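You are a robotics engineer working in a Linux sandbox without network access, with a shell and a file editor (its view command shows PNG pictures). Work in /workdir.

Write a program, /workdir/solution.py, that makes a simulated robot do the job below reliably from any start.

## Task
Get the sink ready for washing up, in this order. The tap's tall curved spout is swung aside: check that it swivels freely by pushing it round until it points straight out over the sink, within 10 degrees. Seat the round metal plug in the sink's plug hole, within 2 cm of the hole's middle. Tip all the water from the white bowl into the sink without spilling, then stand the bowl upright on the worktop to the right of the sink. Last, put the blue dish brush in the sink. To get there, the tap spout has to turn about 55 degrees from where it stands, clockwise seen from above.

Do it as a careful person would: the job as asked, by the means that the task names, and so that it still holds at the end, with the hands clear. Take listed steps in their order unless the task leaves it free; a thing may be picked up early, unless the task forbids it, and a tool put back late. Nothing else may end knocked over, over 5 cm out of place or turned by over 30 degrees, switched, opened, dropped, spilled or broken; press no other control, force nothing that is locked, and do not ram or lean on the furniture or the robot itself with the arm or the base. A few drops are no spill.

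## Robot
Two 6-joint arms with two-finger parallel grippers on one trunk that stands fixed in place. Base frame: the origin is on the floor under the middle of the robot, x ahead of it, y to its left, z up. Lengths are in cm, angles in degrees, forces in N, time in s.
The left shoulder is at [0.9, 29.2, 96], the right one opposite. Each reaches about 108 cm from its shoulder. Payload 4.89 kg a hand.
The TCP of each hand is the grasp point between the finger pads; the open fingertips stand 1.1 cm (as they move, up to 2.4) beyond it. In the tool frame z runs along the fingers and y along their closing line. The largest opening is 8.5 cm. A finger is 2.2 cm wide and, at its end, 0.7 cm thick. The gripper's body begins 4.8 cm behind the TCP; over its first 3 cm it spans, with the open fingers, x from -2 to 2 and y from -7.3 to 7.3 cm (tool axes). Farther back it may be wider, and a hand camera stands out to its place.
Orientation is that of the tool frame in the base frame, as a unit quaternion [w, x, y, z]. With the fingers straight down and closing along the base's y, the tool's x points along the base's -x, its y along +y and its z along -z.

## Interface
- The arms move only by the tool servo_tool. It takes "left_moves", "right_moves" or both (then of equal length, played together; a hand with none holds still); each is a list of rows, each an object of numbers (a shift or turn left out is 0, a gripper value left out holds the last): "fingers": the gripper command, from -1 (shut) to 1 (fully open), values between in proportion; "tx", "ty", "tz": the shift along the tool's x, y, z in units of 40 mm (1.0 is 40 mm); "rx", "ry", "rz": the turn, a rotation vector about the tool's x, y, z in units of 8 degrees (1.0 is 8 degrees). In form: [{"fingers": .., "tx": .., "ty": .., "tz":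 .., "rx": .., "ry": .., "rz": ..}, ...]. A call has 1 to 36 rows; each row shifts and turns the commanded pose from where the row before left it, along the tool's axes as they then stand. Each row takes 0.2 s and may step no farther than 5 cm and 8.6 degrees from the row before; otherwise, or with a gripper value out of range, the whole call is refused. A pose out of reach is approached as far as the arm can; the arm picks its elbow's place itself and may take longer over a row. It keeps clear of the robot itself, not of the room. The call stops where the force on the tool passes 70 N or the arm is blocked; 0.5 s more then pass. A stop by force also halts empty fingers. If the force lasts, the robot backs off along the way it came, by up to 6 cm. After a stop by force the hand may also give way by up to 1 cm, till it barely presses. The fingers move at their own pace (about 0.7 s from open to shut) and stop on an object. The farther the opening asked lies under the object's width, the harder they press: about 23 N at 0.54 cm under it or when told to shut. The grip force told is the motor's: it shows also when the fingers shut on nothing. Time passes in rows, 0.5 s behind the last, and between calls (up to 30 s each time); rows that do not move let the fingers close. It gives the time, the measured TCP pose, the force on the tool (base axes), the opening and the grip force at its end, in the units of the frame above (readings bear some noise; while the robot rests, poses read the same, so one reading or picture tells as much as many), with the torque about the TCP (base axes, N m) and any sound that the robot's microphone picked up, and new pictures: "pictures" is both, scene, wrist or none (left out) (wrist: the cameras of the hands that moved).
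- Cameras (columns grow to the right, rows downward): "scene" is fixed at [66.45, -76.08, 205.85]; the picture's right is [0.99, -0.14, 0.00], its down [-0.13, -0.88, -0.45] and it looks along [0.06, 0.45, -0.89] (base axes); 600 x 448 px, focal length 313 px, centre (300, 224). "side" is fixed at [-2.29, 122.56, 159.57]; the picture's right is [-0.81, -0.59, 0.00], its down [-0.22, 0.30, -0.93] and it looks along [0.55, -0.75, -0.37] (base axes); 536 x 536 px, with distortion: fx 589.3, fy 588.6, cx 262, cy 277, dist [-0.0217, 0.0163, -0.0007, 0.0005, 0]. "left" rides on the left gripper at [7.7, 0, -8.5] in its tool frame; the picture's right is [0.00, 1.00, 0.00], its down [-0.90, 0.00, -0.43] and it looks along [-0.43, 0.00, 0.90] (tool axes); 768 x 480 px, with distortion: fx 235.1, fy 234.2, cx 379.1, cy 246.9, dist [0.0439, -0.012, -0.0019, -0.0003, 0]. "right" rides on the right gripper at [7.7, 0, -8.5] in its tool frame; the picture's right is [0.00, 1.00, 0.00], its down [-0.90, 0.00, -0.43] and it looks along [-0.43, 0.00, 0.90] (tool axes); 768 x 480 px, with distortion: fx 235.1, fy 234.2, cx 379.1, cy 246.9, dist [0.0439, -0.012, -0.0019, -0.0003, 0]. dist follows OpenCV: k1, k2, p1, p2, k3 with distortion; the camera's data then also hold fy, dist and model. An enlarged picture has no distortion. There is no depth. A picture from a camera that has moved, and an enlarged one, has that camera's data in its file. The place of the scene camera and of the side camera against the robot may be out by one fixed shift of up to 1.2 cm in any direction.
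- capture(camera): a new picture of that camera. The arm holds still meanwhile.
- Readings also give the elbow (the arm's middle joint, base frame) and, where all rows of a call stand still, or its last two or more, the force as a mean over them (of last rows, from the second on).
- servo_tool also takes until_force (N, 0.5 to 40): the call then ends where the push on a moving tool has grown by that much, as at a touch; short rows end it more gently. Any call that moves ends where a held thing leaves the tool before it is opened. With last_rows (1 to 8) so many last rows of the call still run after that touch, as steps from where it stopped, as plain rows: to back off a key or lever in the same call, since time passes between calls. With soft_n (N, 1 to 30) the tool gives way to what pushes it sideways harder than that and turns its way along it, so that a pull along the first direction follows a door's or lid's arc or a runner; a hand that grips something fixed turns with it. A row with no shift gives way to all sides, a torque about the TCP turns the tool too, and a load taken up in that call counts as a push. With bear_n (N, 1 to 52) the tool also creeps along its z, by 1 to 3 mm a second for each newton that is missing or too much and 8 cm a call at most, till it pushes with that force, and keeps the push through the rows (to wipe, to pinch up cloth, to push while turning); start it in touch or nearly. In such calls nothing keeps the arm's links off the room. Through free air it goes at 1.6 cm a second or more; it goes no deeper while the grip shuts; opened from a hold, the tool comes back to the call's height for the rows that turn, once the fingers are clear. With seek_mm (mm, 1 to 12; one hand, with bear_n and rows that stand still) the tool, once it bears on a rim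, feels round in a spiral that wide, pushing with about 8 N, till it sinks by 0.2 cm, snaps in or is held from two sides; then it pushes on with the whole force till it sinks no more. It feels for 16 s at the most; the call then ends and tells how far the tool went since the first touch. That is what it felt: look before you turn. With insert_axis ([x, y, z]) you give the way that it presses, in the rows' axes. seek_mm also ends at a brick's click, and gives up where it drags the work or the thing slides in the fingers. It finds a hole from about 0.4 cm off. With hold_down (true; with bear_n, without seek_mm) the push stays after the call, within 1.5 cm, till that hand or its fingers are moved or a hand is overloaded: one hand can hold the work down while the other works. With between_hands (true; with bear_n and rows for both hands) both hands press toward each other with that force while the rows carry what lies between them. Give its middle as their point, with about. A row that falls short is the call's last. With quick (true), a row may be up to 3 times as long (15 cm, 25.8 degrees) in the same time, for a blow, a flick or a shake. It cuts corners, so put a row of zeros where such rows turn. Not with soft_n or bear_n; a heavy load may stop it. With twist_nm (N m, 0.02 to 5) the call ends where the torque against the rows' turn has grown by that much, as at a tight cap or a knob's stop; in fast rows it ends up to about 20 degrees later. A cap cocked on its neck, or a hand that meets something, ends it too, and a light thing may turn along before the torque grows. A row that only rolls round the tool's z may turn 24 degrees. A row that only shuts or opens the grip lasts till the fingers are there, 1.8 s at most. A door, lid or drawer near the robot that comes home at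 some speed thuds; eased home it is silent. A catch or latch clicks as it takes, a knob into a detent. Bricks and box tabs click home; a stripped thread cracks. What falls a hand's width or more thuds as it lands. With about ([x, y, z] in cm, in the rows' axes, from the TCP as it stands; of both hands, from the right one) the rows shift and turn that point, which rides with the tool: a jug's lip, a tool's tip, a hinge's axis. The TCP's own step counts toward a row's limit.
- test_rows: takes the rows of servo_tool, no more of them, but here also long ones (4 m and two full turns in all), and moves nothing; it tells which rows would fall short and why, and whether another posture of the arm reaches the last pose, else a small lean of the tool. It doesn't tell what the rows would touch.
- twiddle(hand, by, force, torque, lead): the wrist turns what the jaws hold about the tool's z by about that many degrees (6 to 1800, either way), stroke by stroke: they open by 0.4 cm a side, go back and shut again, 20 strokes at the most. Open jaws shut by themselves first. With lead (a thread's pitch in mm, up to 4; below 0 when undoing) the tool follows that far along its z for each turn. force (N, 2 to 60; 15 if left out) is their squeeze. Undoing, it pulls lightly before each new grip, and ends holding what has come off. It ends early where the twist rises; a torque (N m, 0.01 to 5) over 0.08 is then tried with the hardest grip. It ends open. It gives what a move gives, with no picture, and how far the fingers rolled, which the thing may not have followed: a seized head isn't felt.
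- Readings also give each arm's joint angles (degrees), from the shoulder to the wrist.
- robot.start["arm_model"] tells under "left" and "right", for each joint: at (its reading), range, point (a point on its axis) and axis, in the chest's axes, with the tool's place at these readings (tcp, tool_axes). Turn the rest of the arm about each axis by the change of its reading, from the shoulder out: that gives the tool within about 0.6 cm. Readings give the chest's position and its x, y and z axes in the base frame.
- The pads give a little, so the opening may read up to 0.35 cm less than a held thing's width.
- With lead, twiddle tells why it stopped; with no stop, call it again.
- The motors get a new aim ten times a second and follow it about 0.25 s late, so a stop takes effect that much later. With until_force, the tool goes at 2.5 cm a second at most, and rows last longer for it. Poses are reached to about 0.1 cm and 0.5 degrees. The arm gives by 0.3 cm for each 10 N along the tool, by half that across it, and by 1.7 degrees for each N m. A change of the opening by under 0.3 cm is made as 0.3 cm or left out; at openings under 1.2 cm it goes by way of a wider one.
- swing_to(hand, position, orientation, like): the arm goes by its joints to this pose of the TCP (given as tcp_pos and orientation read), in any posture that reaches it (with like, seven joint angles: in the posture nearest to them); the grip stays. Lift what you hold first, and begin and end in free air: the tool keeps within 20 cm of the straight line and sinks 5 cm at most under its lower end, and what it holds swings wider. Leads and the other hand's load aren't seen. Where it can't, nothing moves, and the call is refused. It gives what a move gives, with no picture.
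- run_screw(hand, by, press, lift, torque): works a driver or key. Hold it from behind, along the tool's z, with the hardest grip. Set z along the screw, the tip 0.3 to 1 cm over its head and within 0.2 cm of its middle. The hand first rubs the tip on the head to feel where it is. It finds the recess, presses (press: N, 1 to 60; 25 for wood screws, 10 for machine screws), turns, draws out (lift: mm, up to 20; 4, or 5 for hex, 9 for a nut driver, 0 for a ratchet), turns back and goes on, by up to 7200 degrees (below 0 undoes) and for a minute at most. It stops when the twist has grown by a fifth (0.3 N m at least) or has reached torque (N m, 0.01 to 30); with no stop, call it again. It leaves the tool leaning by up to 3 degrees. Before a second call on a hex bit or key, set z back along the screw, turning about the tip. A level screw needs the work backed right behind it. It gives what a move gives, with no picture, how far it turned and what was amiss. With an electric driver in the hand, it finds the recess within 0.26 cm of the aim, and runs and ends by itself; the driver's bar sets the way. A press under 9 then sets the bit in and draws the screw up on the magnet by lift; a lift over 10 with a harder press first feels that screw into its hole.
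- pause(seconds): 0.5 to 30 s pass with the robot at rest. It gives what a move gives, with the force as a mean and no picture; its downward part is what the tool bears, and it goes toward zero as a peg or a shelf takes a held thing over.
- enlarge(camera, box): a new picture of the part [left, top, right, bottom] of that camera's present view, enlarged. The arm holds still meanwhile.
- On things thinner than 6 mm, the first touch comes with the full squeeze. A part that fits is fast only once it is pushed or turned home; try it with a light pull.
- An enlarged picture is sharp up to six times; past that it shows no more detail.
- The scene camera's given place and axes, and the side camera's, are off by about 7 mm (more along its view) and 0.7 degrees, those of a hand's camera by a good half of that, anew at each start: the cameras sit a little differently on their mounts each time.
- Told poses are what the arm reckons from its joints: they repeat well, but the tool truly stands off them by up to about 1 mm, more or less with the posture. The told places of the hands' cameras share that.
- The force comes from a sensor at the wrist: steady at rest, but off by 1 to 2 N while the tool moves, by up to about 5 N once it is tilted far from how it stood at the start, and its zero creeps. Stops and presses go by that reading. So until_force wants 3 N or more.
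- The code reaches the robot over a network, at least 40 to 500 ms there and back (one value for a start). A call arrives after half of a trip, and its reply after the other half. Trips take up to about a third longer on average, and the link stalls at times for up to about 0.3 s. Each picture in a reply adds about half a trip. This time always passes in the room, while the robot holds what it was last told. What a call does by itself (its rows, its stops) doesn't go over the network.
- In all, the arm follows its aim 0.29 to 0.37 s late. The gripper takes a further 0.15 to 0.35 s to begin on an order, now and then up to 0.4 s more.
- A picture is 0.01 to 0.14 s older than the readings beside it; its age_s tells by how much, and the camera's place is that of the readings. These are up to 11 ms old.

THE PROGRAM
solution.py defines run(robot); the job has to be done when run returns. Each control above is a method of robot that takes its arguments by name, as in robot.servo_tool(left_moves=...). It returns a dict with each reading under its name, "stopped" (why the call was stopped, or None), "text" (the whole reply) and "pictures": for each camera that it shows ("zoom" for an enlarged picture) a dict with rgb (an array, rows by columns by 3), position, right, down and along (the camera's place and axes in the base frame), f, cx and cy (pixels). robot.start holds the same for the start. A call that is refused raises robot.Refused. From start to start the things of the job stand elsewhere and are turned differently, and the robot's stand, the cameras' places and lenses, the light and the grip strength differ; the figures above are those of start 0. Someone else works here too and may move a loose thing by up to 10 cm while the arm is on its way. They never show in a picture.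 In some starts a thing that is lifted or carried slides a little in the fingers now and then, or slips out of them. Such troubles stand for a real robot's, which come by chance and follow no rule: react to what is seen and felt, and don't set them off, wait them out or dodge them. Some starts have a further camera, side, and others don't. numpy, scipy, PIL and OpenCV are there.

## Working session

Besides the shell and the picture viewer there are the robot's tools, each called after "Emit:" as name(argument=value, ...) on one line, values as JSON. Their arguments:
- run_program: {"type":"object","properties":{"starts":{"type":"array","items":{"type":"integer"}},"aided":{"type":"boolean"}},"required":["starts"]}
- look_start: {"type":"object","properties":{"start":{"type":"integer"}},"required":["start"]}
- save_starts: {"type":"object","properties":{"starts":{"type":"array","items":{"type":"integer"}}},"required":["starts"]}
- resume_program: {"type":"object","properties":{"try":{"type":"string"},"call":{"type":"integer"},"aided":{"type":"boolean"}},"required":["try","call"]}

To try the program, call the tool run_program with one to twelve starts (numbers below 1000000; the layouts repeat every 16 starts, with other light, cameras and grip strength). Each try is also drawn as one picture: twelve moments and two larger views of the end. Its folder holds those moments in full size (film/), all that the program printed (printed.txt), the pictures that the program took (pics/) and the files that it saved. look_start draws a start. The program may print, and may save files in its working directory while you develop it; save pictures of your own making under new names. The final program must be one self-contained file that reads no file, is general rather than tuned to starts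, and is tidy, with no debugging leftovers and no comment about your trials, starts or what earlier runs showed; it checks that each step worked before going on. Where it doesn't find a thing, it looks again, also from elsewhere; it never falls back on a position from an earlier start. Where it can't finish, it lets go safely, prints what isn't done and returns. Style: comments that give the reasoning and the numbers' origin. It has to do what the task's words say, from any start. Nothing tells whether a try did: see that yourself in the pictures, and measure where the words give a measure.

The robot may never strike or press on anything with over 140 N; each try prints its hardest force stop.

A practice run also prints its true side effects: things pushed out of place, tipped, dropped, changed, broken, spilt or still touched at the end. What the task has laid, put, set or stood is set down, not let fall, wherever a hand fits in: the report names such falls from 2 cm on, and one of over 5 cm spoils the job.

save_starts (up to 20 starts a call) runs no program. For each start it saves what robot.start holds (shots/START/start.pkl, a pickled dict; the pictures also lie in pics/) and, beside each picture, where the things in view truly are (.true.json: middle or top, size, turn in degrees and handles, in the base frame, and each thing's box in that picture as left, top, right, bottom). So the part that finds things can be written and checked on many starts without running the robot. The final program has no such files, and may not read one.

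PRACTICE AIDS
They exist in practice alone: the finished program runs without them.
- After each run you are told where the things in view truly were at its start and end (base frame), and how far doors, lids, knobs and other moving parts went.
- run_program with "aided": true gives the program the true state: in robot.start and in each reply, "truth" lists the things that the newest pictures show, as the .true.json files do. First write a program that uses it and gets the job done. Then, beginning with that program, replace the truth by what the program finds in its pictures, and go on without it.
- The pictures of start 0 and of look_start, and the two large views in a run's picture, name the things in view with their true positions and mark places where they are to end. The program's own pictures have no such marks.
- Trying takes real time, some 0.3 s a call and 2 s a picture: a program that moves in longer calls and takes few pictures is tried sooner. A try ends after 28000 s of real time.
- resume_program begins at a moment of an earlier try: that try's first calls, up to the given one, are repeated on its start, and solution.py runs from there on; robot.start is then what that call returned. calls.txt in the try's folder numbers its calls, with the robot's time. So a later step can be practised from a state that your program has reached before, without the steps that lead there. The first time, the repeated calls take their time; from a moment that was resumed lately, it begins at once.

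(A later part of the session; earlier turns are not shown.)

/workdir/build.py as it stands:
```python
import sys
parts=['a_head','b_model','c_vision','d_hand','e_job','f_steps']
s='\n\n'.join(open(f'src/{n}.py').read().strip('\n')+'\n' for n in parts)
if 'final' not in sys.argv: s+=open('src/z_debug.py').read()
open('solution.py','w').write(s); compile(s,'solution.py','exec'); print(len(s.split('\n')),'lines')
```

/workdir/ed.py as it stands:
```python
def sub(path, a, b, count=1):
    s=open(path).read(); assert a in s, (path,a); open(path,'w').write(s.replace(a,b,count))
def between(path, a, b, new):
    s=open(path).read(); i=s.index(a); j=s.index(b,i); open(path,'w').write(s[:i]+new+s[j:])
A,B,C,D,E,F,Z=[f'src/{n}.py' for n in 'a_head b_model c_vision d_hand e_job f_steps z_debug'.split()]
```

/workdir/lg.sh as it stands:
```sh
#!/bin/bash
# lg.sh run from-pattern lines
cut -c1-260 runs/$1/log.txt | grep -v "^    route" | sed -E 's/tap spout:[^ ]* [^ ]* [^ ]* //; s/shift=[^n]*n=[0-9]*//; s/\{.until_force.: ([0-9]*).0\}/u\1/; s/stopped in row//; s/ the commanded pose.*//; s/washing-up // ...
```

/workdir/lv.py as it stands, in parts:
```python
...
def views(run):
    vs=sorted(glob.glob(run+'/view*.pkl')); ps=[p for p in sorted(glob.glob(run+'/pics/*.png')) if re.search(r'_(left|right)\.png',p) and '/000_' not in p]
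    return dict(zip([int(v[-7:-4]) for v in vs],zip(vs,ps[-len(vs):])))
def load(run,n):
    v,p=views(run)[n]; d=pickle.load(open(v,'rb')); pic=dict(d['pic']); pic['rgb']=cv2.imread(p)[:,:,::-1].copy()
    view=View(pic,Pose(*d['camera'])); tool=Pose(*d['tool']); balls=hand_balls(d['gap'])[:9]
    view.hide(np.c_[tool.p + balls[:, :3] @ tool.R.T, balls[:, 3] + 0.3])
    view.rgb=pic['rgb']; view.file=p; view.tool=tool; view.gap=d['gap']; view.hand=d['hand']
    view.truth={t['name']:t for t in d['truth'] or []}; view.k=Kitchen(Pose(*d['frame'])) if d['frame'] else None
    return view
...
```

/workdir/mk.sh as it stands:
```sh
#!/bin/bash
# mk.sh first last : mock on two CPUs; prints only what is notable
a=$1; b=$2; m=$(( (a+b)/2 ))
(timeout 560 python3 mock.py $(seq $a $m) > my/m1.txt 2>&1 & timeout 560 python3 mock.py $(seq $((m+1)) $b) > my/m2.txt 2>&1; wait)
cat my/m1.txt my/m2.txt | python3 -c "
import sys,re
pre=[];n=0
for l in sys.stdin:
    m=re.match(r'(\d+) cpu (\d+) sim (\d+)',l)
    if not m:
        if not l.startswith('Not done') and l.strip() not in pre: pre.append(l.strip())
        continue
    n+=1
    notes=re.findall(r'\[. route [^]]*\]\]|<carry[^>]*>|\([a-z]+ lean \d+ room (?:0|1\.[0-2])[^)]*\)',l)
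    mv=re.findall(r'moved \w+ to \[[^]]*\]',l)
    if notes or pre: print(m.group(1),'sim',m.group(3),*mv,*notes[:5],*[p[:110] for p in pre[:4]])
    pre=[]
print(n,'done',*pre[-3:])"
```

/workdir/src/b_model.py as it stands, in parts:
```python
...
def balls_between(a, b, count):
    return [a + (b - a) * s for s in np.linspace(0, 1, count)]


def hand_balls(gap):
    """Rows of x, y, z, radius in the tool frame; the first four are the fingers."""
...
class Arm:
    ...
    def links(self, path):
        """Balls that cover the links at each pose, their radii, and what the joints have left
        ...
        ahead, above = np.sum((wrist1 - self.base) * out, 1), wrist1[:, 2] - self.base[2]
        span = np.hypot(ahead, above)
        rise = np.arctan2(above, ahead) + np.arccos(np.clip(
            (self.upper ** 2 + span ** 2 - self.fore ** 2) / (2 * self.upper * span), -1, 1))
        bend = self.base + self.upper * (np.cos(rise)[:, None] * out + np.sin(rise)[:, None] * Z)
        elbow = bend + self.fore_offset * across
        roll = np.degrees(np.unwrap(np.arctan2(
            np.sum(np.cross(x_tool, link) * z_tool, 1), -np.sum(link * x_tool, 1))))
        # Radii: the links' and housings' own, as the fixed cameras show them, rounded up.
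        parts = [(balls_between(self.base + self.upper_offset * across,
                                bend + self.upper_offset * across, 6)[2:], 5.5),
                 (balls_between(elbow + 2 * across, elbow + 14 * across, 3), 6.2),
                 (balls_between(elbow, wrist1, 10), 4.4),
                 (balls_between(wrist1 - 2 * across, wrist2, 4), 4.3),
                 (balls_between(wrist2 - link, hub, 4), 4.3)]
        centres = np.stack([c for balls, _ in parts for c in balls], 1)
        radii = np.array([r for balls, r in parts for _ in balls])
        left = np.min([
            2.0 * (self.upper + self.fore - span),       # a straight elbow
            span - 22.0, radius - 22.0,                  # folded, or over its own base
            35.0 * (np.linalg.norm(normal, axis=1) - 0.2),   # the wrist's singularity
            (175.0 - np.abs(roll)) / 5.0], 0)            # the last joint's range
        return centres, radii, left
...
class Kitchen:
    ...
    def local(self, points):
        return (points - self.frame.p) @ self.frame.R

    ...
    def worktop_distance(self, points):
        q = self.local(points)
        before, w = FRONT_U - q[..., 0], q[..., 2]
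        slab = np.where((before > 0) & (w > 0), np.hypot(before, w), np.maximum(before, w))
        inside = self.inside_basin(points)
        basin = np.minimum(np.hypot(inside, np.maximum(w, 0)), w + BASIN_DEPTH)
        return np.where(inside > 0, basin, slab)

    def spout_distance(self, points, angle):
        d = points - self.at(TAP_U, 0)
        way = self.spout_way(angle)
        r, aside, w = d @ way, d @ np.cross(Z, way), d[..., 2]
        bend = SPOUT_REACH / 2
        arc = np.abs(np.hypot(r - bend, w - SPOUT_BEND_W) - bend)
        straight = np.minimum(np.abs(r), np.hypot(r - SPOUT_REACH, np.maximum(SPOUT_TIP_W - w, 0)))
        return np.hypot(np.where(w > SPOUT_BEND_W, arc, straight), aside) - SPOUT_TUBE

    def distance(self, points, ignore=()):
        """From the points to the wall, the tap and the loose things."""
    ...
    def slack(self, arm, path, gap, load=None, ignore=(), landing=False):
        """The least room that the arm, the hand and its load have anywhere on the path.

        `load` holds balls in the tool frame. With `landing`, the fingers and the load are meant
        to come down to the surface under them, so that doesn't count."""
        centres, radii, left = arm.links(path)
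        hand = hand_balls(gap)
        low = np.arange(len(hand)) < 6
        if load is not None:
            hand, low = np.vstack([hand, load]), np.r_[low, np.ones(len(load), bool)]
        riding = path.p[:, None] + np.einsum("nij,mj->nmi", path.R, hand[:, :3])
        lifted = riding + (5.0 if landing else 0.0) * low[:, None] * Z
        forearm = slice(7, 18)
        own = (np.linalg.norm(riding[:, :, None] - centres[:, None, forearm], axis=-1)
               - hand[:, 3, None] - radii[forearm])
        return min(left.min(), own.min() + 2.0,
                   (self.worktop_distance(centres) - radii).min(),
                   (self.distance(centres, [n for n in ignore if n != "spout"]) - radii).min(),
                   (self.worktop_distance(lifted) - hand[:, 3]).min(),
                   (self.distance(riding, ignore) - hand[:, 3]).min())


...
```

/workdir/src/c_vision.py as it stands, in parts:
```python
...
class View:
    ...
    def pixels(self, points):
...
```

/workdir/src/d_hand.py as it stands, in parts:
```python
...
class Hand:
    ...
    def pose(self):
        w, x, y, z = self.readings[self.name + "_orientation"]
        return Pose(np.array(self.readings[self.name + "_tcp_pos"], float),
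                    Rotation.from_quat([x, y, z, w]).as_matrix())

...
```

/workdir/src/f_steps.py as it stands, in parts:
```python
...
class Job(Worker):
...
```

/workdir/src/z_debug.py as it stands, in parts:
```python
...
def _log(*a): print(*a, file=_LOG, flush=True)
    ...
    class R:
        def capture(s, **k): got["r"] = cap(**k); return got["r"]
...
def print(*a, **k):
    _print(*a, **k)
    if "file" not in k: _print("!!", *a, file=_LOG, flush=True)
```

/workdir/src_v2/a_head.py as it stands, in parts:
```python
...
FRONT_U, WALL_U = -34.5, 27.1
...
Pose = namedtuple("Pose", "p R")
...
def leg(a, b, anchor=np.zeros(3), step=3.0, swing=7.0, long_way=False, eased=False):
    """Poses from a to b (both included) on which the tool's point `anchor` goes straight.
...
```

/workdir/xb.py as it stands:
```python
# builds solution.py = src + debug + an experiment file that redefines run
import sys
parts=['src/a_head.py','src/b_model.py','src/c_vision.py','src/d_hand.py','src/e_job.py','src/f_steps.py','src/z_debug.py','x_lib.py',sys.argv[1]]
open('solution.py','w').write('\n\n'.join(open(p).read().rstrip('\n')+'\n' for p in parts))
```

Emit:
resume_program(try="023_start2", call=96, aided=true)

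```text
start 2: the program ran to its end; ended at 372 s after 32 calls; force stops 0; side effects: suds bowl is still touched; pressed on sink with the arm or base; picture: runs/024_start2/film.png
truly, at the start (base frame, cm): tap spout middle [103.3, 8.6, 118.2], turned to 55.0 degrees (shut 0.0, open 60.0); plug middle [83.7, -23.2, 92.3], turned -25.0 degrees; kitchen sink plug hole top [87.3, 15.0, 74.0], turned -90.0 degrees; washing-up bowl middle [92.3, 56.9, 95.2], turned 124.0 degrees; sink bowl middle [84.5, 15.0, 75.2], turned -90.0 degrees; right worktop top [83.8, -52.3, 91.0], turned -90.0 degrees; dish brush middle [57.8, -19.4, 93.0], turned -91.0 degrees; sink bowl inside top [84.3, 15.0, 74.0], turned -90.0 degrees
truly, at the end (base frame, cm): tap spout middle [100.0, 15.0, 118.2], turned to -0.0 degrees (shut 0.0, open 60.0); plug middle [87.2, 15.4, 75.3], turned 104.0 degrees; kitchen sink plug hole top [87.3, 15.0, 74.0], turned -90.0 degrees; washing-up bowl middle [93.3, 56.9, 95.4], turned 124.0 degrees; sink bowl middle [84.5, 15.0, 75.2], turned -90.0 degrees; right worktop top [83.8, -52.3, 91.0], turned -90.0 degrees; dish brush middle [57.8, -19.4, 93.0], turned -91.0 degrees; sink bowl inside top [84.3, 15.0, 74.0], turned -90.0 degrees; bread roll middle [99.0, 88.9, 93.9]; oven dish middle [99.0, 95.0, 94.0], turned -90.0 degrees
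truly, parts that move: tap spout turns from 0 (shut) to 60 (open) degrees: 55 at the start, -0 to 55 on the way, -0 at the end; tap lever turns from 0 (shut) to 40 (open) degrees: -0 at the start, -0 to -0 on the way, -0 at the end; top drawer slides from 0 (shut) to 475 (open) mm: 0 at the start, 0 to 0 on the way, 0 at the end
```

```bash
cd /workdir && sed -E 's/ +/ /g' runs/024_start2/log.txt | grep -v wait | cut -c1-200 | tail -42
```

```text
z 100.19 lean 64.01914475253139 model 5.37 21 [ 59.22 47.64 100.92] [-20.6, 36.3, 0.0, 100.0, 200.2, 84.5, 87.4]
 STATE gap 3.83 gf 11.7 Fz -6.6 T 0.82 tilt 1 cz 99.3 side 0.0 | rel 65 zr -2.51 yr -2.70 | rel 63 zr -2.50 yr -2.33
 #3 t=341 l rows=11 at=[84.9 54.8 98.8] e=0.12/0.1 F=[2.4, -1.3, -6.5] gap=3.83 gf=12.3 
z 98.76 lean 63.942397894868705 model 3.97 21 [59.26 47.65 99.52] [-20.5, 37.8, 0.0, 100.2, 201.9, 84.5, 87.4]
 STATE gap 3.83 gf 11.8 Fz -6.4 T 0.87 tilt 1 cz 97.9 side -0.0 | rel 65 zr -2.57 yr -2.70 | rel 63 zr -2.55 yr -2.34
 #6 t=346 l rows=11 at=[85. 54.8 97.3] e=0.19/0.1 F=[2.6, -1.1, -6.1] gap=3.83 gf=12.4 
z 97.29 lean 64.01914475253139 model 2.47 21 [59.37 47.7 98.02] [-20.6, 39.4, 0.0, 100.2, 203.4, 84.4, 87.4]
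 STATE gap 3.83 gf 12.1 Fz -6.2 T 0.89 tilt 1 cz 96.4 side -0.0 | rel 65 zr -2.55 yr -2.68 | rel 63 zr -2.53 yr -2.31
 #9 t=349 l rows=3 at=[85. 54.8 97. ] e=0.16/0.0 F=[2.4, -0.9, -6.1] gap=3.83 gf=11.9 
z 96.97 lean 64.01914475253139 model 2.15 21 [59.36 47.62 97.7 ] [-20.5, 39.8, 0.0, 100.2, 203.8, 84.5, 87.5]
 STATE gap 3.83 gf 11.9 Fz -6.0 T 0.91 tilt 1 cz 96.1 side -0.0 | rel 65 zr -2.55 yr -2.70 | rel 63 zr -2.54 yr -2.34
 #12 t=352 l rows=3 at=[85. 54.8 96.7] e=0.22/0.0 F=[2.3, -0.9, -6.5] gap=3.83 gf=11.8 
z 96.7 lean 64.01914475253139 model 1.88 21 [59.41 47.64 97.43] [-20.5, 40.1, 0.0, 100.2, 204.1, 84.5, 87.5]
 STATE gap 3.83 gf 11.6 Fz -6.5 T 0.86 tilt 1 cz 95.8 side 0.0 | rel 65 zr -2.50 yr -2.70 | rel 63 zr -2.48 yr -2.33
 #15 t=355 l rows=3 at=[85. 54.8 96.4] e=0.21/0.0 F=[2.3, -1.3, -6.3] gap=3.83 gf=11.8 
z 96.4 lean 64.01914475253139 model 1.58 21 [59.37 47.67 97.13] [-20.5, 40.4, 0.0, 100.2, 204.5, 84.5, 87.5]
 STATE gap 3.83 gf 12.3 Fz -6.4 T 0.85 tilt 1 cz 95.5 side 0.0 | rel 65 zr -2.56 yr -2.67 | rel 63 zr -2.55 yr -2.30
 #18 t=359 l rows=3 at=[85. 54.8 96.2] e=0.26/0.2 F=[2.5, -1.1, -3.7] gap=3.83 gf=12.1 
z 96.17 lean 64.12678340485265 model 1.3 21 [59.39 47.7 96.85] [-20.5, 40.8, 0.0, 100.2, 205.1, 84.5, 87.4]
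 STATE gap 3.83 gf 12.0 Fz -3.2 T 0.81 tilt 1 cz 95.4 side 0.0 | rel 65 zr -2.55 yr -2.82 | rel 63 zr -2.53 yr -2.45
 #21 t=362 l rows=3 at=[85. 54.8 96.2] e=0.51/0.2 F=[0.7, -1.9, -2.0] gap=3.83 gf=12.1 the left forearm leant on something, up to 25 N
z 96.16 lean 64.24069935926735 model 1.23 21 [59.38 47.66 96.78] [-20.5, 40.9, 0.0, 100.1, 205.2, 84.5, 87.4]
 STATE gap 3.83 gf 11.2 Fz -3.1 T 0.87 tilt 1 cz 95.4 side 0.0 | rel 65 zr -2.54 yr -2.84 | rel 63 zr -2.52 yr -2.47
 #24 t=365 l rows=3 at=[85. 54.8 96.2] e=0.33/0.2 F=[2.6, -1.0, -6.1] gap=3.83 gf=11.7 the left forearm leant on something, up to 55 N hardest press of base, trunk or arm so far: 55 N
z 96.19 lean 64.4250604722987 model 1.18 21 [59.39 47.69 96.73] [-20.6, 41.0, 0.0, 100.1, 205.2, 84.5, 87.4]
 STATE gap 3.83 gf 11.6 Fz -6.1 T 0.91 tilt 1 cz 95.4 side 0.0 | rel 65 zr -2.52 yr -2.82 | rel 63 zr -2.51 yr -2.45
 #27 t=368 l rows=3 at=[85. 54.8 96.3] e=0.45/0.3 F=[2.2, -1.0, -6.3] gap=3.83 gf=12.4 the left forearm leant on something, up to 79 N hardest press of base, trunk or arm so far: 79 N
z 96.34 lean 64.72338072427259 model 1.19 21 [59.37 47.68 96.74] [-20.6, 41.1, 0.0, 100.0, 205.5, 84.5, 87.4]
 STATE gap 3.83 gf 12.3 Fz -6.5 T 0.80 tilt 2 cz 95.6 side -0.0 | rel 67 zr -2.49 yr -3.08 | rel 63 zr -2.47 yr -2.34
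 #30 t=371 l rows=3 at=[85. 54.8 96.2] e=0.16/0.4 F=[2.5, -1.3, -6.6] gap=3.83 gf=12.3 SHORT the left forearm leant on something, up to 82 N hardest press of base, trunk or arm so far: 81 N stops so f
torque: [-0.18, 0.1, -0.01]
right_finger_gap: 8.51
right_gripper_force: 0.1
right_joint angles: [-50.3, -23.1, 0.0, 90.3, 67.1, 89.8, -50.4]
right_elbow: [-4.1, -28.69, 135.09]
left joints allow a turn about the tool's z of: [260.0, -80.0]
the left forearm leant on something, up to 82 N
chest position: [-0.05, -0.05, 95.99]
chest axes: [[1.0, -0.0001, 0.0007], [0.0001, 1.0, 0.0007], [-0.0007, -0.0007, 1.0]]
hardest press of base, trunk or arm so far: 81 N
stops so far: 1
stopped in row 3 (left hand): the arm was blocked (forearm on something outside); the commanded pose is now the measured one
```

```bash
cd /workdir && ls runs/024_start2/pics | tail -6; cat > x14.py <<'EOF'
def run(robot):
    job=Job(robot); h=job.left
    out={}
    P=h.pose(); c,r,left=h.arm.links(leg(P,P)); _log(h.arm.__dict__)
    for cam in ('scene','side'):
        try: p=robot.capture(camera=cam)['pictures'][cam]
        except Exception as e: _log(e); continue
        q=np.array([p['right'],p['down'],p['along']])@(c[0,21]+[3,0,6]-np.array(p['position'])); u,v=q[:2]/q[2]*p['f']+[p['cx'],p['cy']]; s=26*p['f']/q[2]
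        H,W=p['rgb'].shape[:2]
        z=robot.enlarge(camera=cam,box=[int(max(0,u-s)),int(max(0,v-s)),int(min(W,u+s)),int(min(H,v+s))])['pictures']['zoom']
        out[cam]=z
    _pk.dump(dict(z=out,P=tuple(P),c=c[0],r=r),open('z.pkl','wb'))
EOF
python3 xb.py x14.py
```

```text
157_scene.json
157_scene.png
159_scene.json
159_scene.png
160_side.json
160_side.png
```

Emit:
resume_program(try="023_start2", call=96, aided=true)

```text
start 2: the program ran to its end; ended at 338 s after 4 calls; force stops 0; side effects: suds bowl is still touched; picture: runs/025_start2/film.png
truly, at the start (base frame, cm): tap spout middle [103.3, 8.6, 118.2], turned to 55.0 degrees (shut 0.0, open 60.0); plug middle [83.7, -23.2, 92.3], turned -25.0 degrees; kitchen sink plug hole top [87.3, 15.0, 74.0], turned -90.0 degrees; washing-up bowl middle [92.3, 56.9, 95.2], turned 124.0 degrees; sink bowl middle [84.5, 15.0, 75.2], turned -90.0 degrees; right worktop top [83.8, -52.3, 91.0], turned -90.0 degrees; dish brush middle [57.8, -19.4, 93.0], turned -91.0 degrees; sink bowl inside top [84.3, 15.0, 74.0], turned -90.0 degrees
truly, at the end (base frame, cm): tap spout middle [100.0, 15.0, 118.2], turned to -0.0 degrees (shut 0.0, open 60.0); plug middle [87.2, 15.4, 75.3], turned 104.0 degrees; kitchen sink plug hole top [87.3, 15.0, 74.0], turned -90.0 degrees; washing-up bowl middle [93.1, 56.9, 99.3], turned 124.0 degrees; sink bowl middle [84.5, 15.0, 75.2], turned -90.0 degrees; right worktop top [83.8, -52.3, 91.0], turned -90.0 degrees; dish brush middle [57.8, -19.4, 93.0], turned -91.0 degrees; sink bowl inside top [84.3, 15.0, 74.0], turned -90.0 degrees; bread roll middle [99.0, 88.9, 93.9]; oven dish middle [99.0, 95.0, 94.0], turned -90.0 degrees
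truly, parts that move: tap spout turns from 0 (shut) to 60 (open) degrees: 55 at the start, -0 to 55 on the way, -0 at the end
```

```bash
cd /workdir && head -3 runs/025_start2/log.txt; cat > v8.py <<'EOF'
from lv import *
import sys
d=pickle.load(open(sys.argv[1]+'/z.pkl','rb')); P=Pose(*d['P']); ims=[]
hb=hand_balls(3.8); C=np.r_[d['c'],P.p+hb[:,:3]@P.R.T]; R=np.r_[d['r'],hb[:,3]]
for cam,z in d['z'].items():
    im=np.clip(255*(z['rgb'][:,:,::-1]/255.)**0.7,0,255).astype(np.uint8); k=700/im.shape[0]; im=cv2.resize(im,None,fx=k,fy=k)
    A=np.array([z['right'],z['down'],z['along']])
    for c,r in zip(C,R):
        q=A@(c-z['position']); u,v=(q[:2]/q[2]*z['f']+[z['cx'],z['cy']])*k
        cv2.circle(im,(int(u),int(v)),int(r*z['f']/q[2]*k),(0,255,0),1)
    ims.append(im)
cv2.imwrite('my/arm.png',np.hstack(ims))
EOF
python3 v8.py runs/025_start2
```

```text
{'side': -1, 'base': array([ 6.02, 42.03, 95.99]), 'upper_offset': np.float64(13.797862298922434), 'fore_offset': np.float64(0.7039352798797929), 'wrist_offset': np.float64(13.390979630878007), 'upper': np.float64(42.49972311683446), 'fore': np.float64(39.2040782724293), 'tool': np.float64(24.203946210313315), 'wrist': np.float64(9.999878303424767)}
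```

View /workdir/my/arm.png

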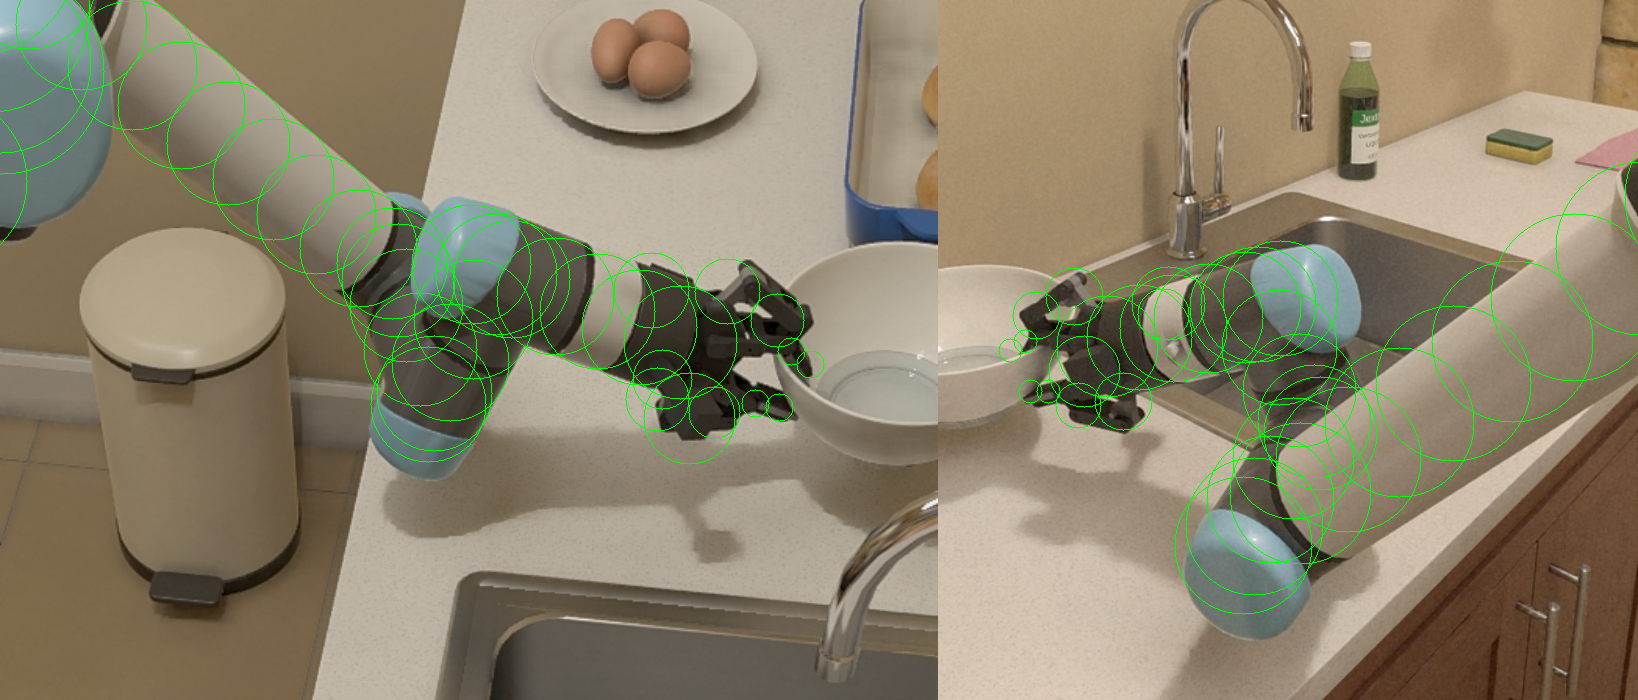

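```bash
cd /workdir && ls shots | tr '\n' ' '; python3 - <<'EOF'
import glob,json,collections,numpy as np
D=collections.defaultdict(list)
for s in sorted(glob.glob('shots/*')):
    T={}
    for f in glob.glob(s+'/pics/*.true.json'):
        j=json.load(open(f)); j=j if isinstance(j,list) else j.get('things',j)
        for t in j: T[t['name']]=t
    h=T.get('kitchen sink plug hole')
    if not h: continue
    for n,t in T.items():
        c=t.get('centre',t.get('top'))
        if c: D[n].append((round(c[0]-h['top'][0]),round(c[1]-h['top'][1]),round(c[2]-91),t.get('size')))
for n,v in D.items():
    a=np.array([x[:3] for x in v]); print(n,len(v),a.min(0),a.max(0),v[0][3])
EOF
cat mock.py | head -80
```

```text
0 1 10 11 12 13 14 15 2 3 4 5 6 7 8 9 tap spout 16 [16 -6 27] [16 -6 27] None
plug 16 [-15 -53   1] [ 10 -33   1] [6.8, 6.8, 2.7]
kitchen sink plug hole 16 [  0   0 -17] [  0   0 -17] [2.4, 2.4]
washing-up bowl 16 [-26  35   4] [ 5 54  4] [20.0, 19.7, 8.5]
sink bowl 16 [ -3   0 -16] [ -3   0 -16] [46.8, 38.1, 31.6]
right worktop 16 [ -4 -67   0] [ -4 -67   0] [74.7, 59.6]
dish brush 16 [-30 -60   2] [-12 -31   2] [25.0, 5.0, 3.9]
sink bowl inside 16 [ -3   0 -17] [ -3   0 -17] [43.6, 34.6]
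import sys,time,os
from tools import load,truth
exec('\n\n'.join(open(f'/workdir/src/{n}.py').read() for n in ['a_head','b_model','c_vision','d_hand','e_job','f_steps']))
np.set_printoptions(precision=1,suppress=True,linewidth=200)
BOT={0:22.6,2:22.6,3:10.2,5:12.3,6:11.2,7:1.8,8:22.6,10:8.6,12:11.7,14:10.8,1:12,4:22.6,9:10,11:22.6,13:10,15:22}
SAG=float(os.environ.get('SAG',1.15))
HOOK=float(os.environ.get('HOOK',0.6))
class Fake:
    class Refused(Exception): pass
    def __init__(s,n,rng=None):
        s.start=load(n); T=truth(n); s.r=dict(s.start); s.t=0; s.calls=0
        s.frame=upright(np.array(T['kitchen sink plug hole']['top'])+17*Z,0)
        g=lambda k: upright(np.r_[T[k]['centre'][:2],91.],T[k]['yaw'])
        s.things={'plug':g('plug'),'bowl':g('washing-up bowl'),'brush':g('dish brush')}
        s.bottle=s.frame.p+[BOT[n],-39,0]; s.spout=55.; s.held={}; s.min=99; s.log=[]
        if rng is not None:
            k=Kitchen(s.frame)
            name=rng.choice(list(s.things))
            for _ in range(500):
                f=s.things[name]; f=shifted(f,rng.uniform(4,10)*heading(rng.uniform(0,360)))
                B={'plug':PLUG,'bowl':BOWL,'brush':BRUSH}
                k.solids={o:B[o].solids(x) for o,x in s.things.items() if o!=name}; k.solids['bottle']=[Solid(s.bottle,s.bottle,2.9,20)]
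                k.solids['sponge']=[Solid(k.at(5,-65),k.at(10,-65),3.5,3.2)]
                b=B[name].balls; P=f.p+b[:,:3]@f.R.T; q=k.local(P)
                if (k.distance(P)-b[:,3]).min()>0.5 and q[:,0].min()>FRONT_U and np.all((np.abs(q[:,1])>27)|(q[:,0]<-26)): s.things[name]=f; s.log.append(f'moved {name} to {k.local(f.p)}'); break
    def servo_tool(s,left_moves=None,right_moves=None,until_force=None):
        h='left' if left_moves else 'right'; rows=left_moves or right_moves; assert 1<=len(rows)<=36
        w,x,y,z=s.r[h+'_orientation']; P=Pose(np.array(s.r[h+'_tcp_pos'],float),Rotation.from_quat([x,y,z,w]).as_matrix()); stop=None
        s.calls+=1; s.t+=0.8
        for r in rows:
            d=np.array([r.get(k,0) for k in('tx','ty','tz')])*4; w=np.array([r.get(k,0) for k in('rx','ry','rz')])*8
            assert np.linalg.norm(d)<=5 and np.linalg.norm(w)<=8.6,(d,w)
            P=compose(P,Pose(d,Rotation.from_rotvec(w,degrees=True).as_matrix())); s.t+=.2
            if 'fingers' in r:
                gap=(r['fingers']+1)/2*8.52
                if gap<0.1 and h in s.held and s.held[h][0]=='bowl':
                    gap=SAG if s.r[h+'_finger_gap']>3 else 1.15; s.held[h]=('bowl',invert(bowl_hold_at(gap)))
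                elif gap<3.7:
                    for n,f in s.things.items():
                        if np.linalg.norm(f.p-P.p)<(12 if n=='bowl' else 6): s.held[h]=(n,compose(invert(P),f)); gap=max(1.15 if n=='bowl' else 1.9,gap+.3+HOOK*(gap>3))
                elif h in s.held:
                    n=s.held.pop(h)[0]; f=s.things[n]; s.things[n]=upright([*f.p[:2],91 if f.p[2]>85 else 74],bearing(f.R[:,0])); s.log.append(f'{h[0]}:{n}->{Kitchen(s.frame).local(f.p)[:2]}')
                s.r[h+'_finger_gap']=gap; s.r[h+'_gripper_force']=20*(h in s.held)
            if h in s.held:
                n,rel=s.held[h]; f=s.things[n]=compose(P,rel)
                if until_force and f.p[2]<(74 if Kitchen(s.frame).inside_basin(f.p)>0 else 91): stop='touch'; break
        if until_force==15:
            q=P.p+P.R@[-2.2,0,.6]-s.frame.p-[20.5,0,0]; s.spout=wrap(bearing(q)-180); s.log.append(f'{h[0]}:spout->{s.spout:.0f}')
        x,y,z,w=Rotation.from_matrix(P.R).as_quat(); s.r[h+'_tcp_pos']=list(P.p); s.r[h+'_orientation']=[w,x,y,z]; s.r['stopped']=stop
        return dict(s.r)
    def pause(s,seconds): s.t+=seconds; return dict(s.r,**{h+'_mean force':[0,0,-7*(h in s.held)] for h in('left','right')})
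def fakelook(self): F.looks+=1; return None
Hand.look=fakelook
find_sink=lambda v:F.frame
find_hole=lambda v,k:F.frame.p-17*Z
find_spout=lambda v,k:F.spout
find_bottle=lambda v,p:upright(F.bottle,0)
water_tint=lambda v,f:0
seal_share=lambda v,h:float(np.linalg.norm(F.things['plug'].p-h)>1)
def find_clutter(v,P):
    q=P-F.frame.p; return P[((q[:,1]<-66)&(q[:,0]<-1.4))|((abs(q[:,0]-7.7)<5)&(abs(q[:,1]+65)<3.5))|((q[:,0]>F.bottle[0]-F.frame.p[0]-3)&(abs(q[:,1]+39)<3.5))]
def spot(self,thing,view,near=None,within=14):
    f=F.things[thing.name]
    if near is not None and level_distance(f.p,near)>within: return None
    return self.note(thing,upright(f.p,0) if thing.round else f)
Job.spot=spot
_route=route
def route(k,h,g,**how):
    p=_route(k,h,g,**how); sl=k.slack(h.arm,p,h.gap(),h.load)
    L=np.linalg.norm(np.diff(p.p,axis=0),axis=1).sum()
    if h.load is not None and h.gap()>3 and L>50: F.log.append(f'<carry {L:.0f} cm>')
    if sl<1.5: F.log.append(f'[{h.name[0]} route {sl:.1f} to {k.local(g.p)}]')
    return p
_pick=Job.pick
def pick(self,way): F.log.append(f'({way.thing.name} lean {np.degrees(np.arccos(-way.hold.R[2,2])):.0f} room {way.room:.1f})'); return _pick(self,way)
Job.pick=pick
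_bp=Job.best_pour
def bp(self,*a):
    r=_bp(self,*a); F.log.append(f'pour{r} {self.slack(self.left,self.pour_path(*r,np.linspace(20,POURED_LEAN,9)),1.1):.1f}'); return r
Job.best_pour=bp
```

```bash
cd /workdir && cat > v9.py <<'EOF'
from lv import *
ims=[]
runs=sorted(glob.glob('runs/022_*')+glob.glob('runs/023_*'),key=lambda r:int(r.split('start')[1]))
for run in runs:
    vs=views(run); n=sorted(vs); v=load(run,n[0]); k=load(run,n[1]).k
    U,V=np.meshgrid(np.arange(30,-38,-.25),np.arange(125,25,-.25),indexing='ij')
    px=v.pixels(k.frame.p+np.dstack([U,V,0*U])@k.frame.R.T).astype(np.float32)
    im=cv2.remap(v.rgb[:,:,::-1],px[...,0],px[...,1],cv2.INTER_CUBIC); im=np.clip(255*(im/255.)**.7,0,255).astype(np.uint8)
    for vv in range(30,125,10): x=int((125-vv)*4); cv2.line(im,(x,0),(x,8),(0,0,255),1); cv2.putText(im,str(vv),(x-8,20),0,.35,(0,0,255))
    cv2.putText(im,run.split('start')[1],(4,260),0,.7,(0,255,0),2); ims.append(im)
cv2.imwrite('my/left.png',np.vstack([np.hstack(ims[i:i+4]) for i in range(0,16,4)]))
EOF
python3 v9.py
```

```text
(no output)
```

View /workdir/my/left.png

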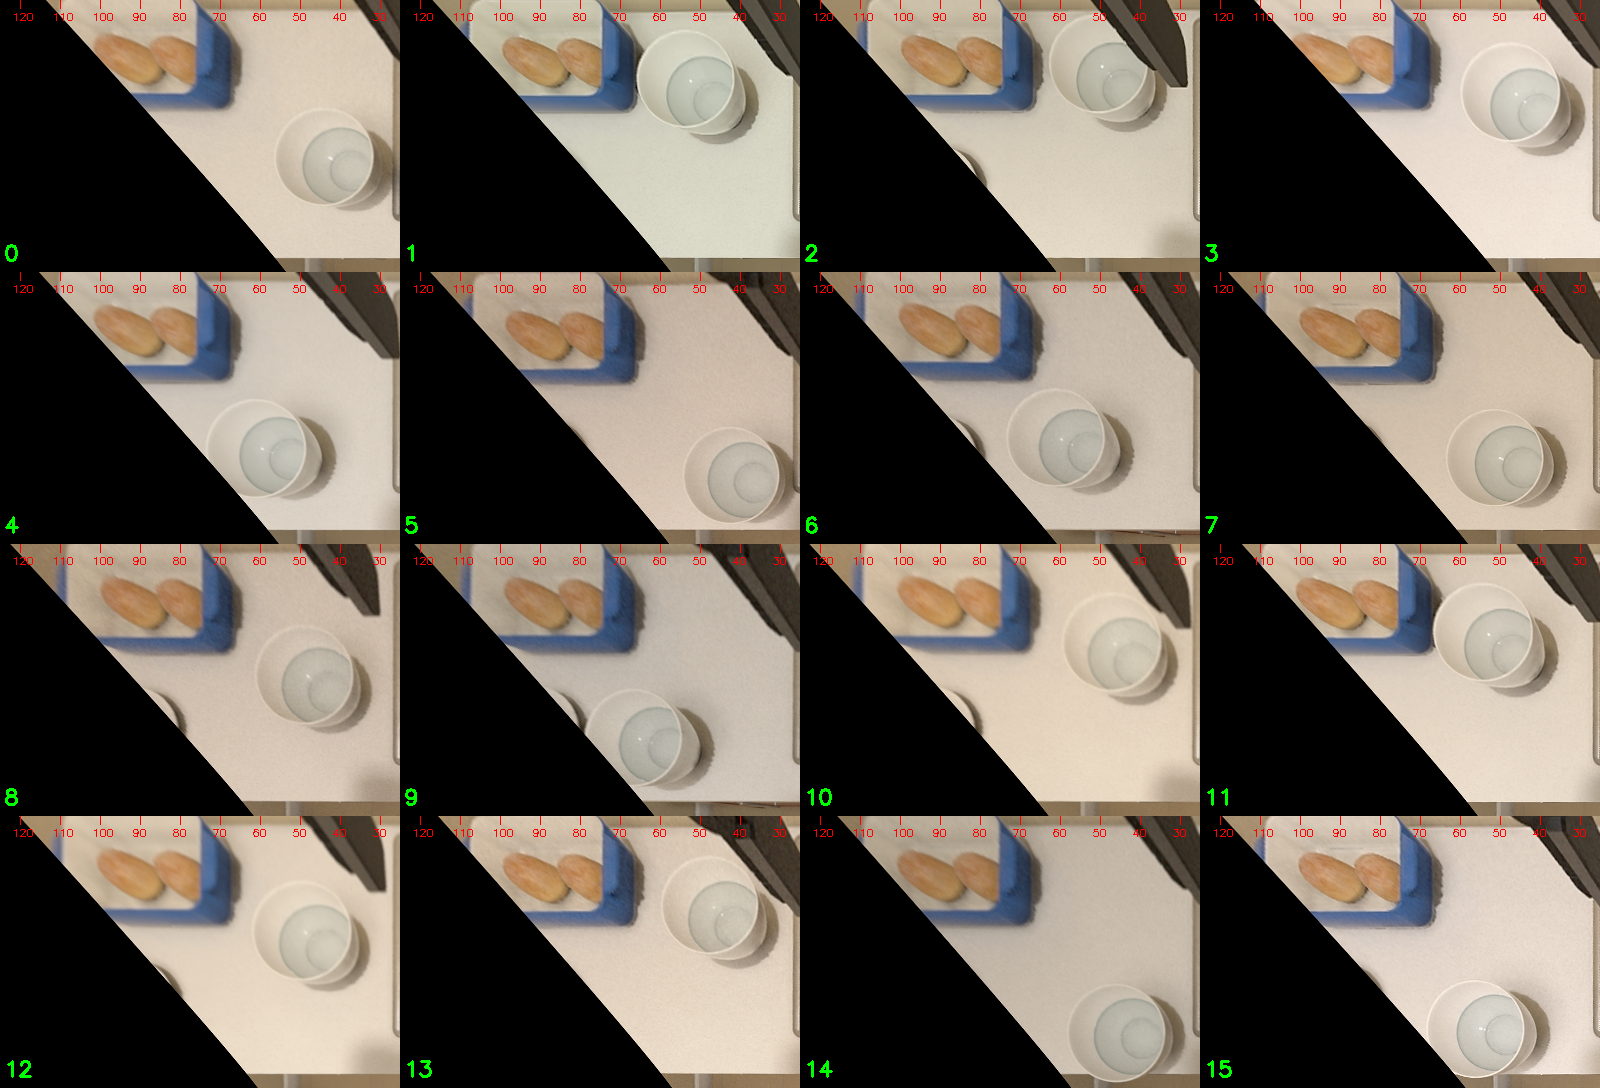

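```bash
cd /workdir && python3 - <<'EOF'
from ed import *
sub(B,"""        # Radii: the links' and housings' own, as the fixed cameras show them, rounded up.
""","""        # Radii: the links' and housings' own, as the fixed cameras show them, rounded up. The
        # cap of each wrist housing stands 7 cm beyond the axis that crosses it.
""")
sub(B,"""                 (balls_between(wrist1 - 2 * across, wrist2, 4), 4.3),
                 (balls_between(wrist2 - link, hub, 4), 4.3)]""","""                 (balls_between(wrist1 - 3 * across, wrist2, 5), 4.4),
                 (balls_between(wrist2 - 3 * link, hub, 5) + [hub - 3 * z_tool], 4.4)]""")
EOF
grep -n "forearm = slice" src/b_model.py; ./lg.sh 023_start14 "> empty_bowl" 32 | grep -v "spot\|check_hold"; ./lg.sh 023_start6 "> empty_bowl" 22 | grep -v "spot\|check_hold"
```

```text
193:        forearm = slice(7, 18)
> empty_bowl 
 best_pour -> [-95,-11.00,13.00] q=[] 0.2s
> pick Way(bowl left lean=64 start=<[60.71 57.08 91.2 ] 45> goal=<[60.71 57.08 91.2 ] 45> room=3.5)
> park 
 #81 t=256 r rows=20 at=[ 35. -55.9 126. ] e=0.09/0.2 F=[-0.3, -0.5, 1.0] gap=8.51 gf=0.1 
 #82 t=263 l rows=32 at=[ 51.8 48.1 105. ] e=0.16/0.5 F=[-2.5, -3.6, 0.2] gap=8.51 gf=0.0 
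 #83 look left plug:[87.1, 19.6, 75.3]/104.0/0 bowl:[61.1, 57.4, 95.2]/-102.0/0 brush:[57.9, 6.0, 93.0]/91.0/0
 #84 t=265 l rows=1 at=[ 51.8 48.1 105. ] e=0.16/0.5 F=[-2.4, -3.3, 0.0] gap=6.52 gf=0.0 
 #85 t=270 l rows=24 u5 at=[55.3 51.3 97.7] e=0.13/0.5 F=[-2.2, -3.5, 0.1] gap=6.52 gf=0.1 
 #86 t=273 l rows=9 u5 at=[55.8 51.9 96.4] e=0.13/0.6 F=[-2.3, -3.4, -0.3] gap=6.52 gf=0.1 
 #87 look left plug:[87.1, 19.6, 75.3]/104.0/0 bowl:[61.1, 57.4, 95.2]/-102.0/0 brush:[57.9, 6.0, 93.0]/91.0/0
 #88 t=278 l rows=19 at=[55.8 51.9 96.3] e=0.10/0.6 F=[-4.3, -6.4, -0.9] gap=6.52 gf=0.0 
 #89 t=280 l rows=1 at=[55.9 51.9 96.1] e=0.27/1.2 F=[-4.7, -6.7, -4.0] gap=4.28 gf=13.6 
 #90 t=284 l rows=10 at=[ 55.8 51.8 100.4] e=0.30/1.3 F=[-4.7, -6.5, -11.8] gap=4.92 gf=17.5 
 #91 t=286 l rows=9 at=[ 55.6 51.7 100.5] e=0.08/0.2 F=[-4.4, -6.2, -12.6] gap=4.92 gf=17.3 
 #92 t=294 l rows=36 at=[ 61.4 44.4 110.9] e=0.07/0.2 F=[-2.1, -5.2, -11.8] gap=4.88 gf=17.3 
 #93 t=303 l rows=33 at=[ 76.2 32.9 100.7] e=0.05/0.1 F=[0.4, 1.1, -9.6] gap=4.85 gf=17.2 
 #94 t=308 l rows=20 at=[ 76.2 32.9 101.2] e=0.09/0.3 F=[0.8, 1.0, -11.0] gap=4.85 gf=17.6 
 #95 t=308 l rows=1 at=[ 76.2 32.8 101.2] e=0.06/0.2 F=[0.5, 1.2, -10.7] gap=4.85 gf=17.4 
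 #96 t=315 l rows=30 at=[ 76.2 32.8 104. ] e=0.10/0.4 F=[0.5, 1.1, -7.9] gap=4.24 gf=12.2 
 #97 t=318 l rows=8 at=[ 76.2 32.9 104.6] e=0.16/0.6 F=[0.5, 0.7, -7.2] gap=4.12 gf=10.5 
 #98 wait F=[0.24, 0.82, -6.86] gap=4.12
 #99 t=326 l rows=20 at=[ 76.2 32.9 100.6] e=0.08/0.2 F=[0.6, 1.1, -6.1] gap=4.16 gf=12.6 
 tip_out [-95,-11.00,13.00] -> False q=[] 0.2s
> place <[60.71 57.08 91.2 ] 45>
> empty_bowl 
 best_pour -> [-95,-11.00,11.00] q=[] 0.2s
> pick Way(bowl left lean=64 start=<[75.22 69.69 91.02] 30> goal=<[75.22 69.69 91.02] 30> room=1.9)
> park 
 #84 t=262 r rows=21 at=[ 35.1 -56. 126.1] e=0.10/0.3 F=[-0.1, -0.1, -0.4] gap=8.51 gf=0.2 
 #85 t=268 l rows=30 at=[ 64.2 63.3 104.8] e=0.06/0.5 F=[0.3, 0.6, 0.7] gap=8.51 gf=0.1 
 #86 look left plug:[92.2, 20.1, 75.3]/-157.0/0 bowl:[75.4, 69.8, 95.2]/9.0/0 brush:[62.5, 6.5, 93.0]/90.0/0
 #87 t=270 l rows=1 at=[ 64.1 63.3 104.8] e=0.05/0.5 F=[0.2, 0.2, 0.6] gap=6.54 gf=0.1 
 #88 t=275 l rows=23 u5 at=[67.9 65.5 97.4] e=0.19/0.4 F=[0.3, 0.4, 0.5] gap=6.54 gf=0.0 
 #89 t=278 l rows=9 u5 at=[68.5 65.9 96.1] e=0.17/0.5 F=[0.8, 0.6, 0.3] gap=6.54 gf=0.1 
 #90 look left plug:[92.2, 20.1, 75.3]/-157.0/0 bowl:[75.4, 69.8, 95.2]/9.0/0 brush:[62.5, 6.5, 93.0]/90.0/0
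 #91 t=283 l rows=19 at=[68.5 65.9 96.1] e=0.15/0.4 F=[0.9, 0.6, 0.6] gap=6.54 gf=0.0 
 #92 t=285 l rows=1 at=[68.5 65.8 96. ] e=0.25/1.1 F=[-3.6, -0.3, 0.7] gap=4.14 gf=12.5 
 #93 t=288 l rows=10 at=[ 68.5 65.8 100. ] e=0.06/1.1 F=[0.2, 0.3, -11.2] gap=4.64 gf=16.7 
 #94 t=291 l rows=8 at=[ 68.4 65.8 100.6] e=0.11/0.3 F=[0.8, 0.2, -11.0] gap=4.64 gf=17.0 
 #95 t=298 l rows=32 at=[ 71.2 50.6 100.8] e=0.12/0.5 F=[-1.5, 0.5, -10.9] gap=4.64 gf=17.1 
 #96 t=305 l rows=27 at=[ 81.1 31.2 101. ] e=0.16/0.1 F=[-2.4, 0.6, -10.8] gap=4.67 gf=17.2 
```

```bash
cd /workdir && python3 - <<'EOF'
from ed import *
sub(B,"""        return min(left.min(), own.min() + 2.0,
                   (self.worktop_distance(centres) - radii).min(),
                   (self.distance(centres, [n for n in ignore if n != "spout"]) - radii).min(),
""","""        links = np.min([self.worktop_distance(centres), self.far_left_distance(centres),
                        self.distance(centres, [n for n in ignore if n != "spout"])], 0) - radii
        # The wrist's sensor doesn't feel what the links touch, so they get a centimetre more.
        return min(left.min(), own.min() + 2.0, links.min() - 1.0,
""")
sub(B,"""    def spout_distance(self, points, angle):""","""    def far_left_distance(self, points):
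        \"\"\"The worktop beyond the bowl isn't surveyed, and is taken to be full of low dishes.\"\"\"
        q = self.local(points)
        return np.max([FRONT_U - q[..., 0], 66.0 - q[..., 1], q[..., 2] - 8.0], 0)

    def spout_distance(self, points, angle):""")
EOF
python3 build.py; ./mk.sh 0 15; grep -o "^[0-9]* cpu\|(bowl lean[^)]*)" my/m1.txt my/m2.txt | cut -d: -f2 | tr '\n' ' '
```

```text
1583 lines
0 sim 491 Stopped at seating the plug: it didn't come right in 8 tries.
3 sim 487 Stopped at seating the plug: it didn't come right in 8 tries.
5 sim 399 [l route 0.9 to [-0.3 -0.3 -9.4]]
6 sim 507 Stopped at seating the plug: it didn't come right in 8 tries.
9 sim 550 Stopped at seating the plug: it didn't come right in 8 tries.
14 sim 394 <carry 62 cm>
16 done
0 cpu 1 cpu (bowl lean 64 room 2.0) 2 cpu (bowl lean 64 room 2.0) 3 cpu 4 cpu (bowl lean 64 room 2.0) 5 cpu (bowl lean 64 room 3.2) 6 cpu 7 cpu (bowl lean 64 room 2.6) 8 cpu (bowl lean 64 room 2.0) 9 cpu 10 cpu (bowl lean 64 room 2.0) 11 cpu (bowl lean 64 room 2.0) 12 cpu (bowl lean 64 room 2.0) 13 cpu (bowl lean 64 room 2.0) 14 cpu (bowl lean 64 room 3.4) 15 cpu (bowl lean 64 room 3.5) 
```

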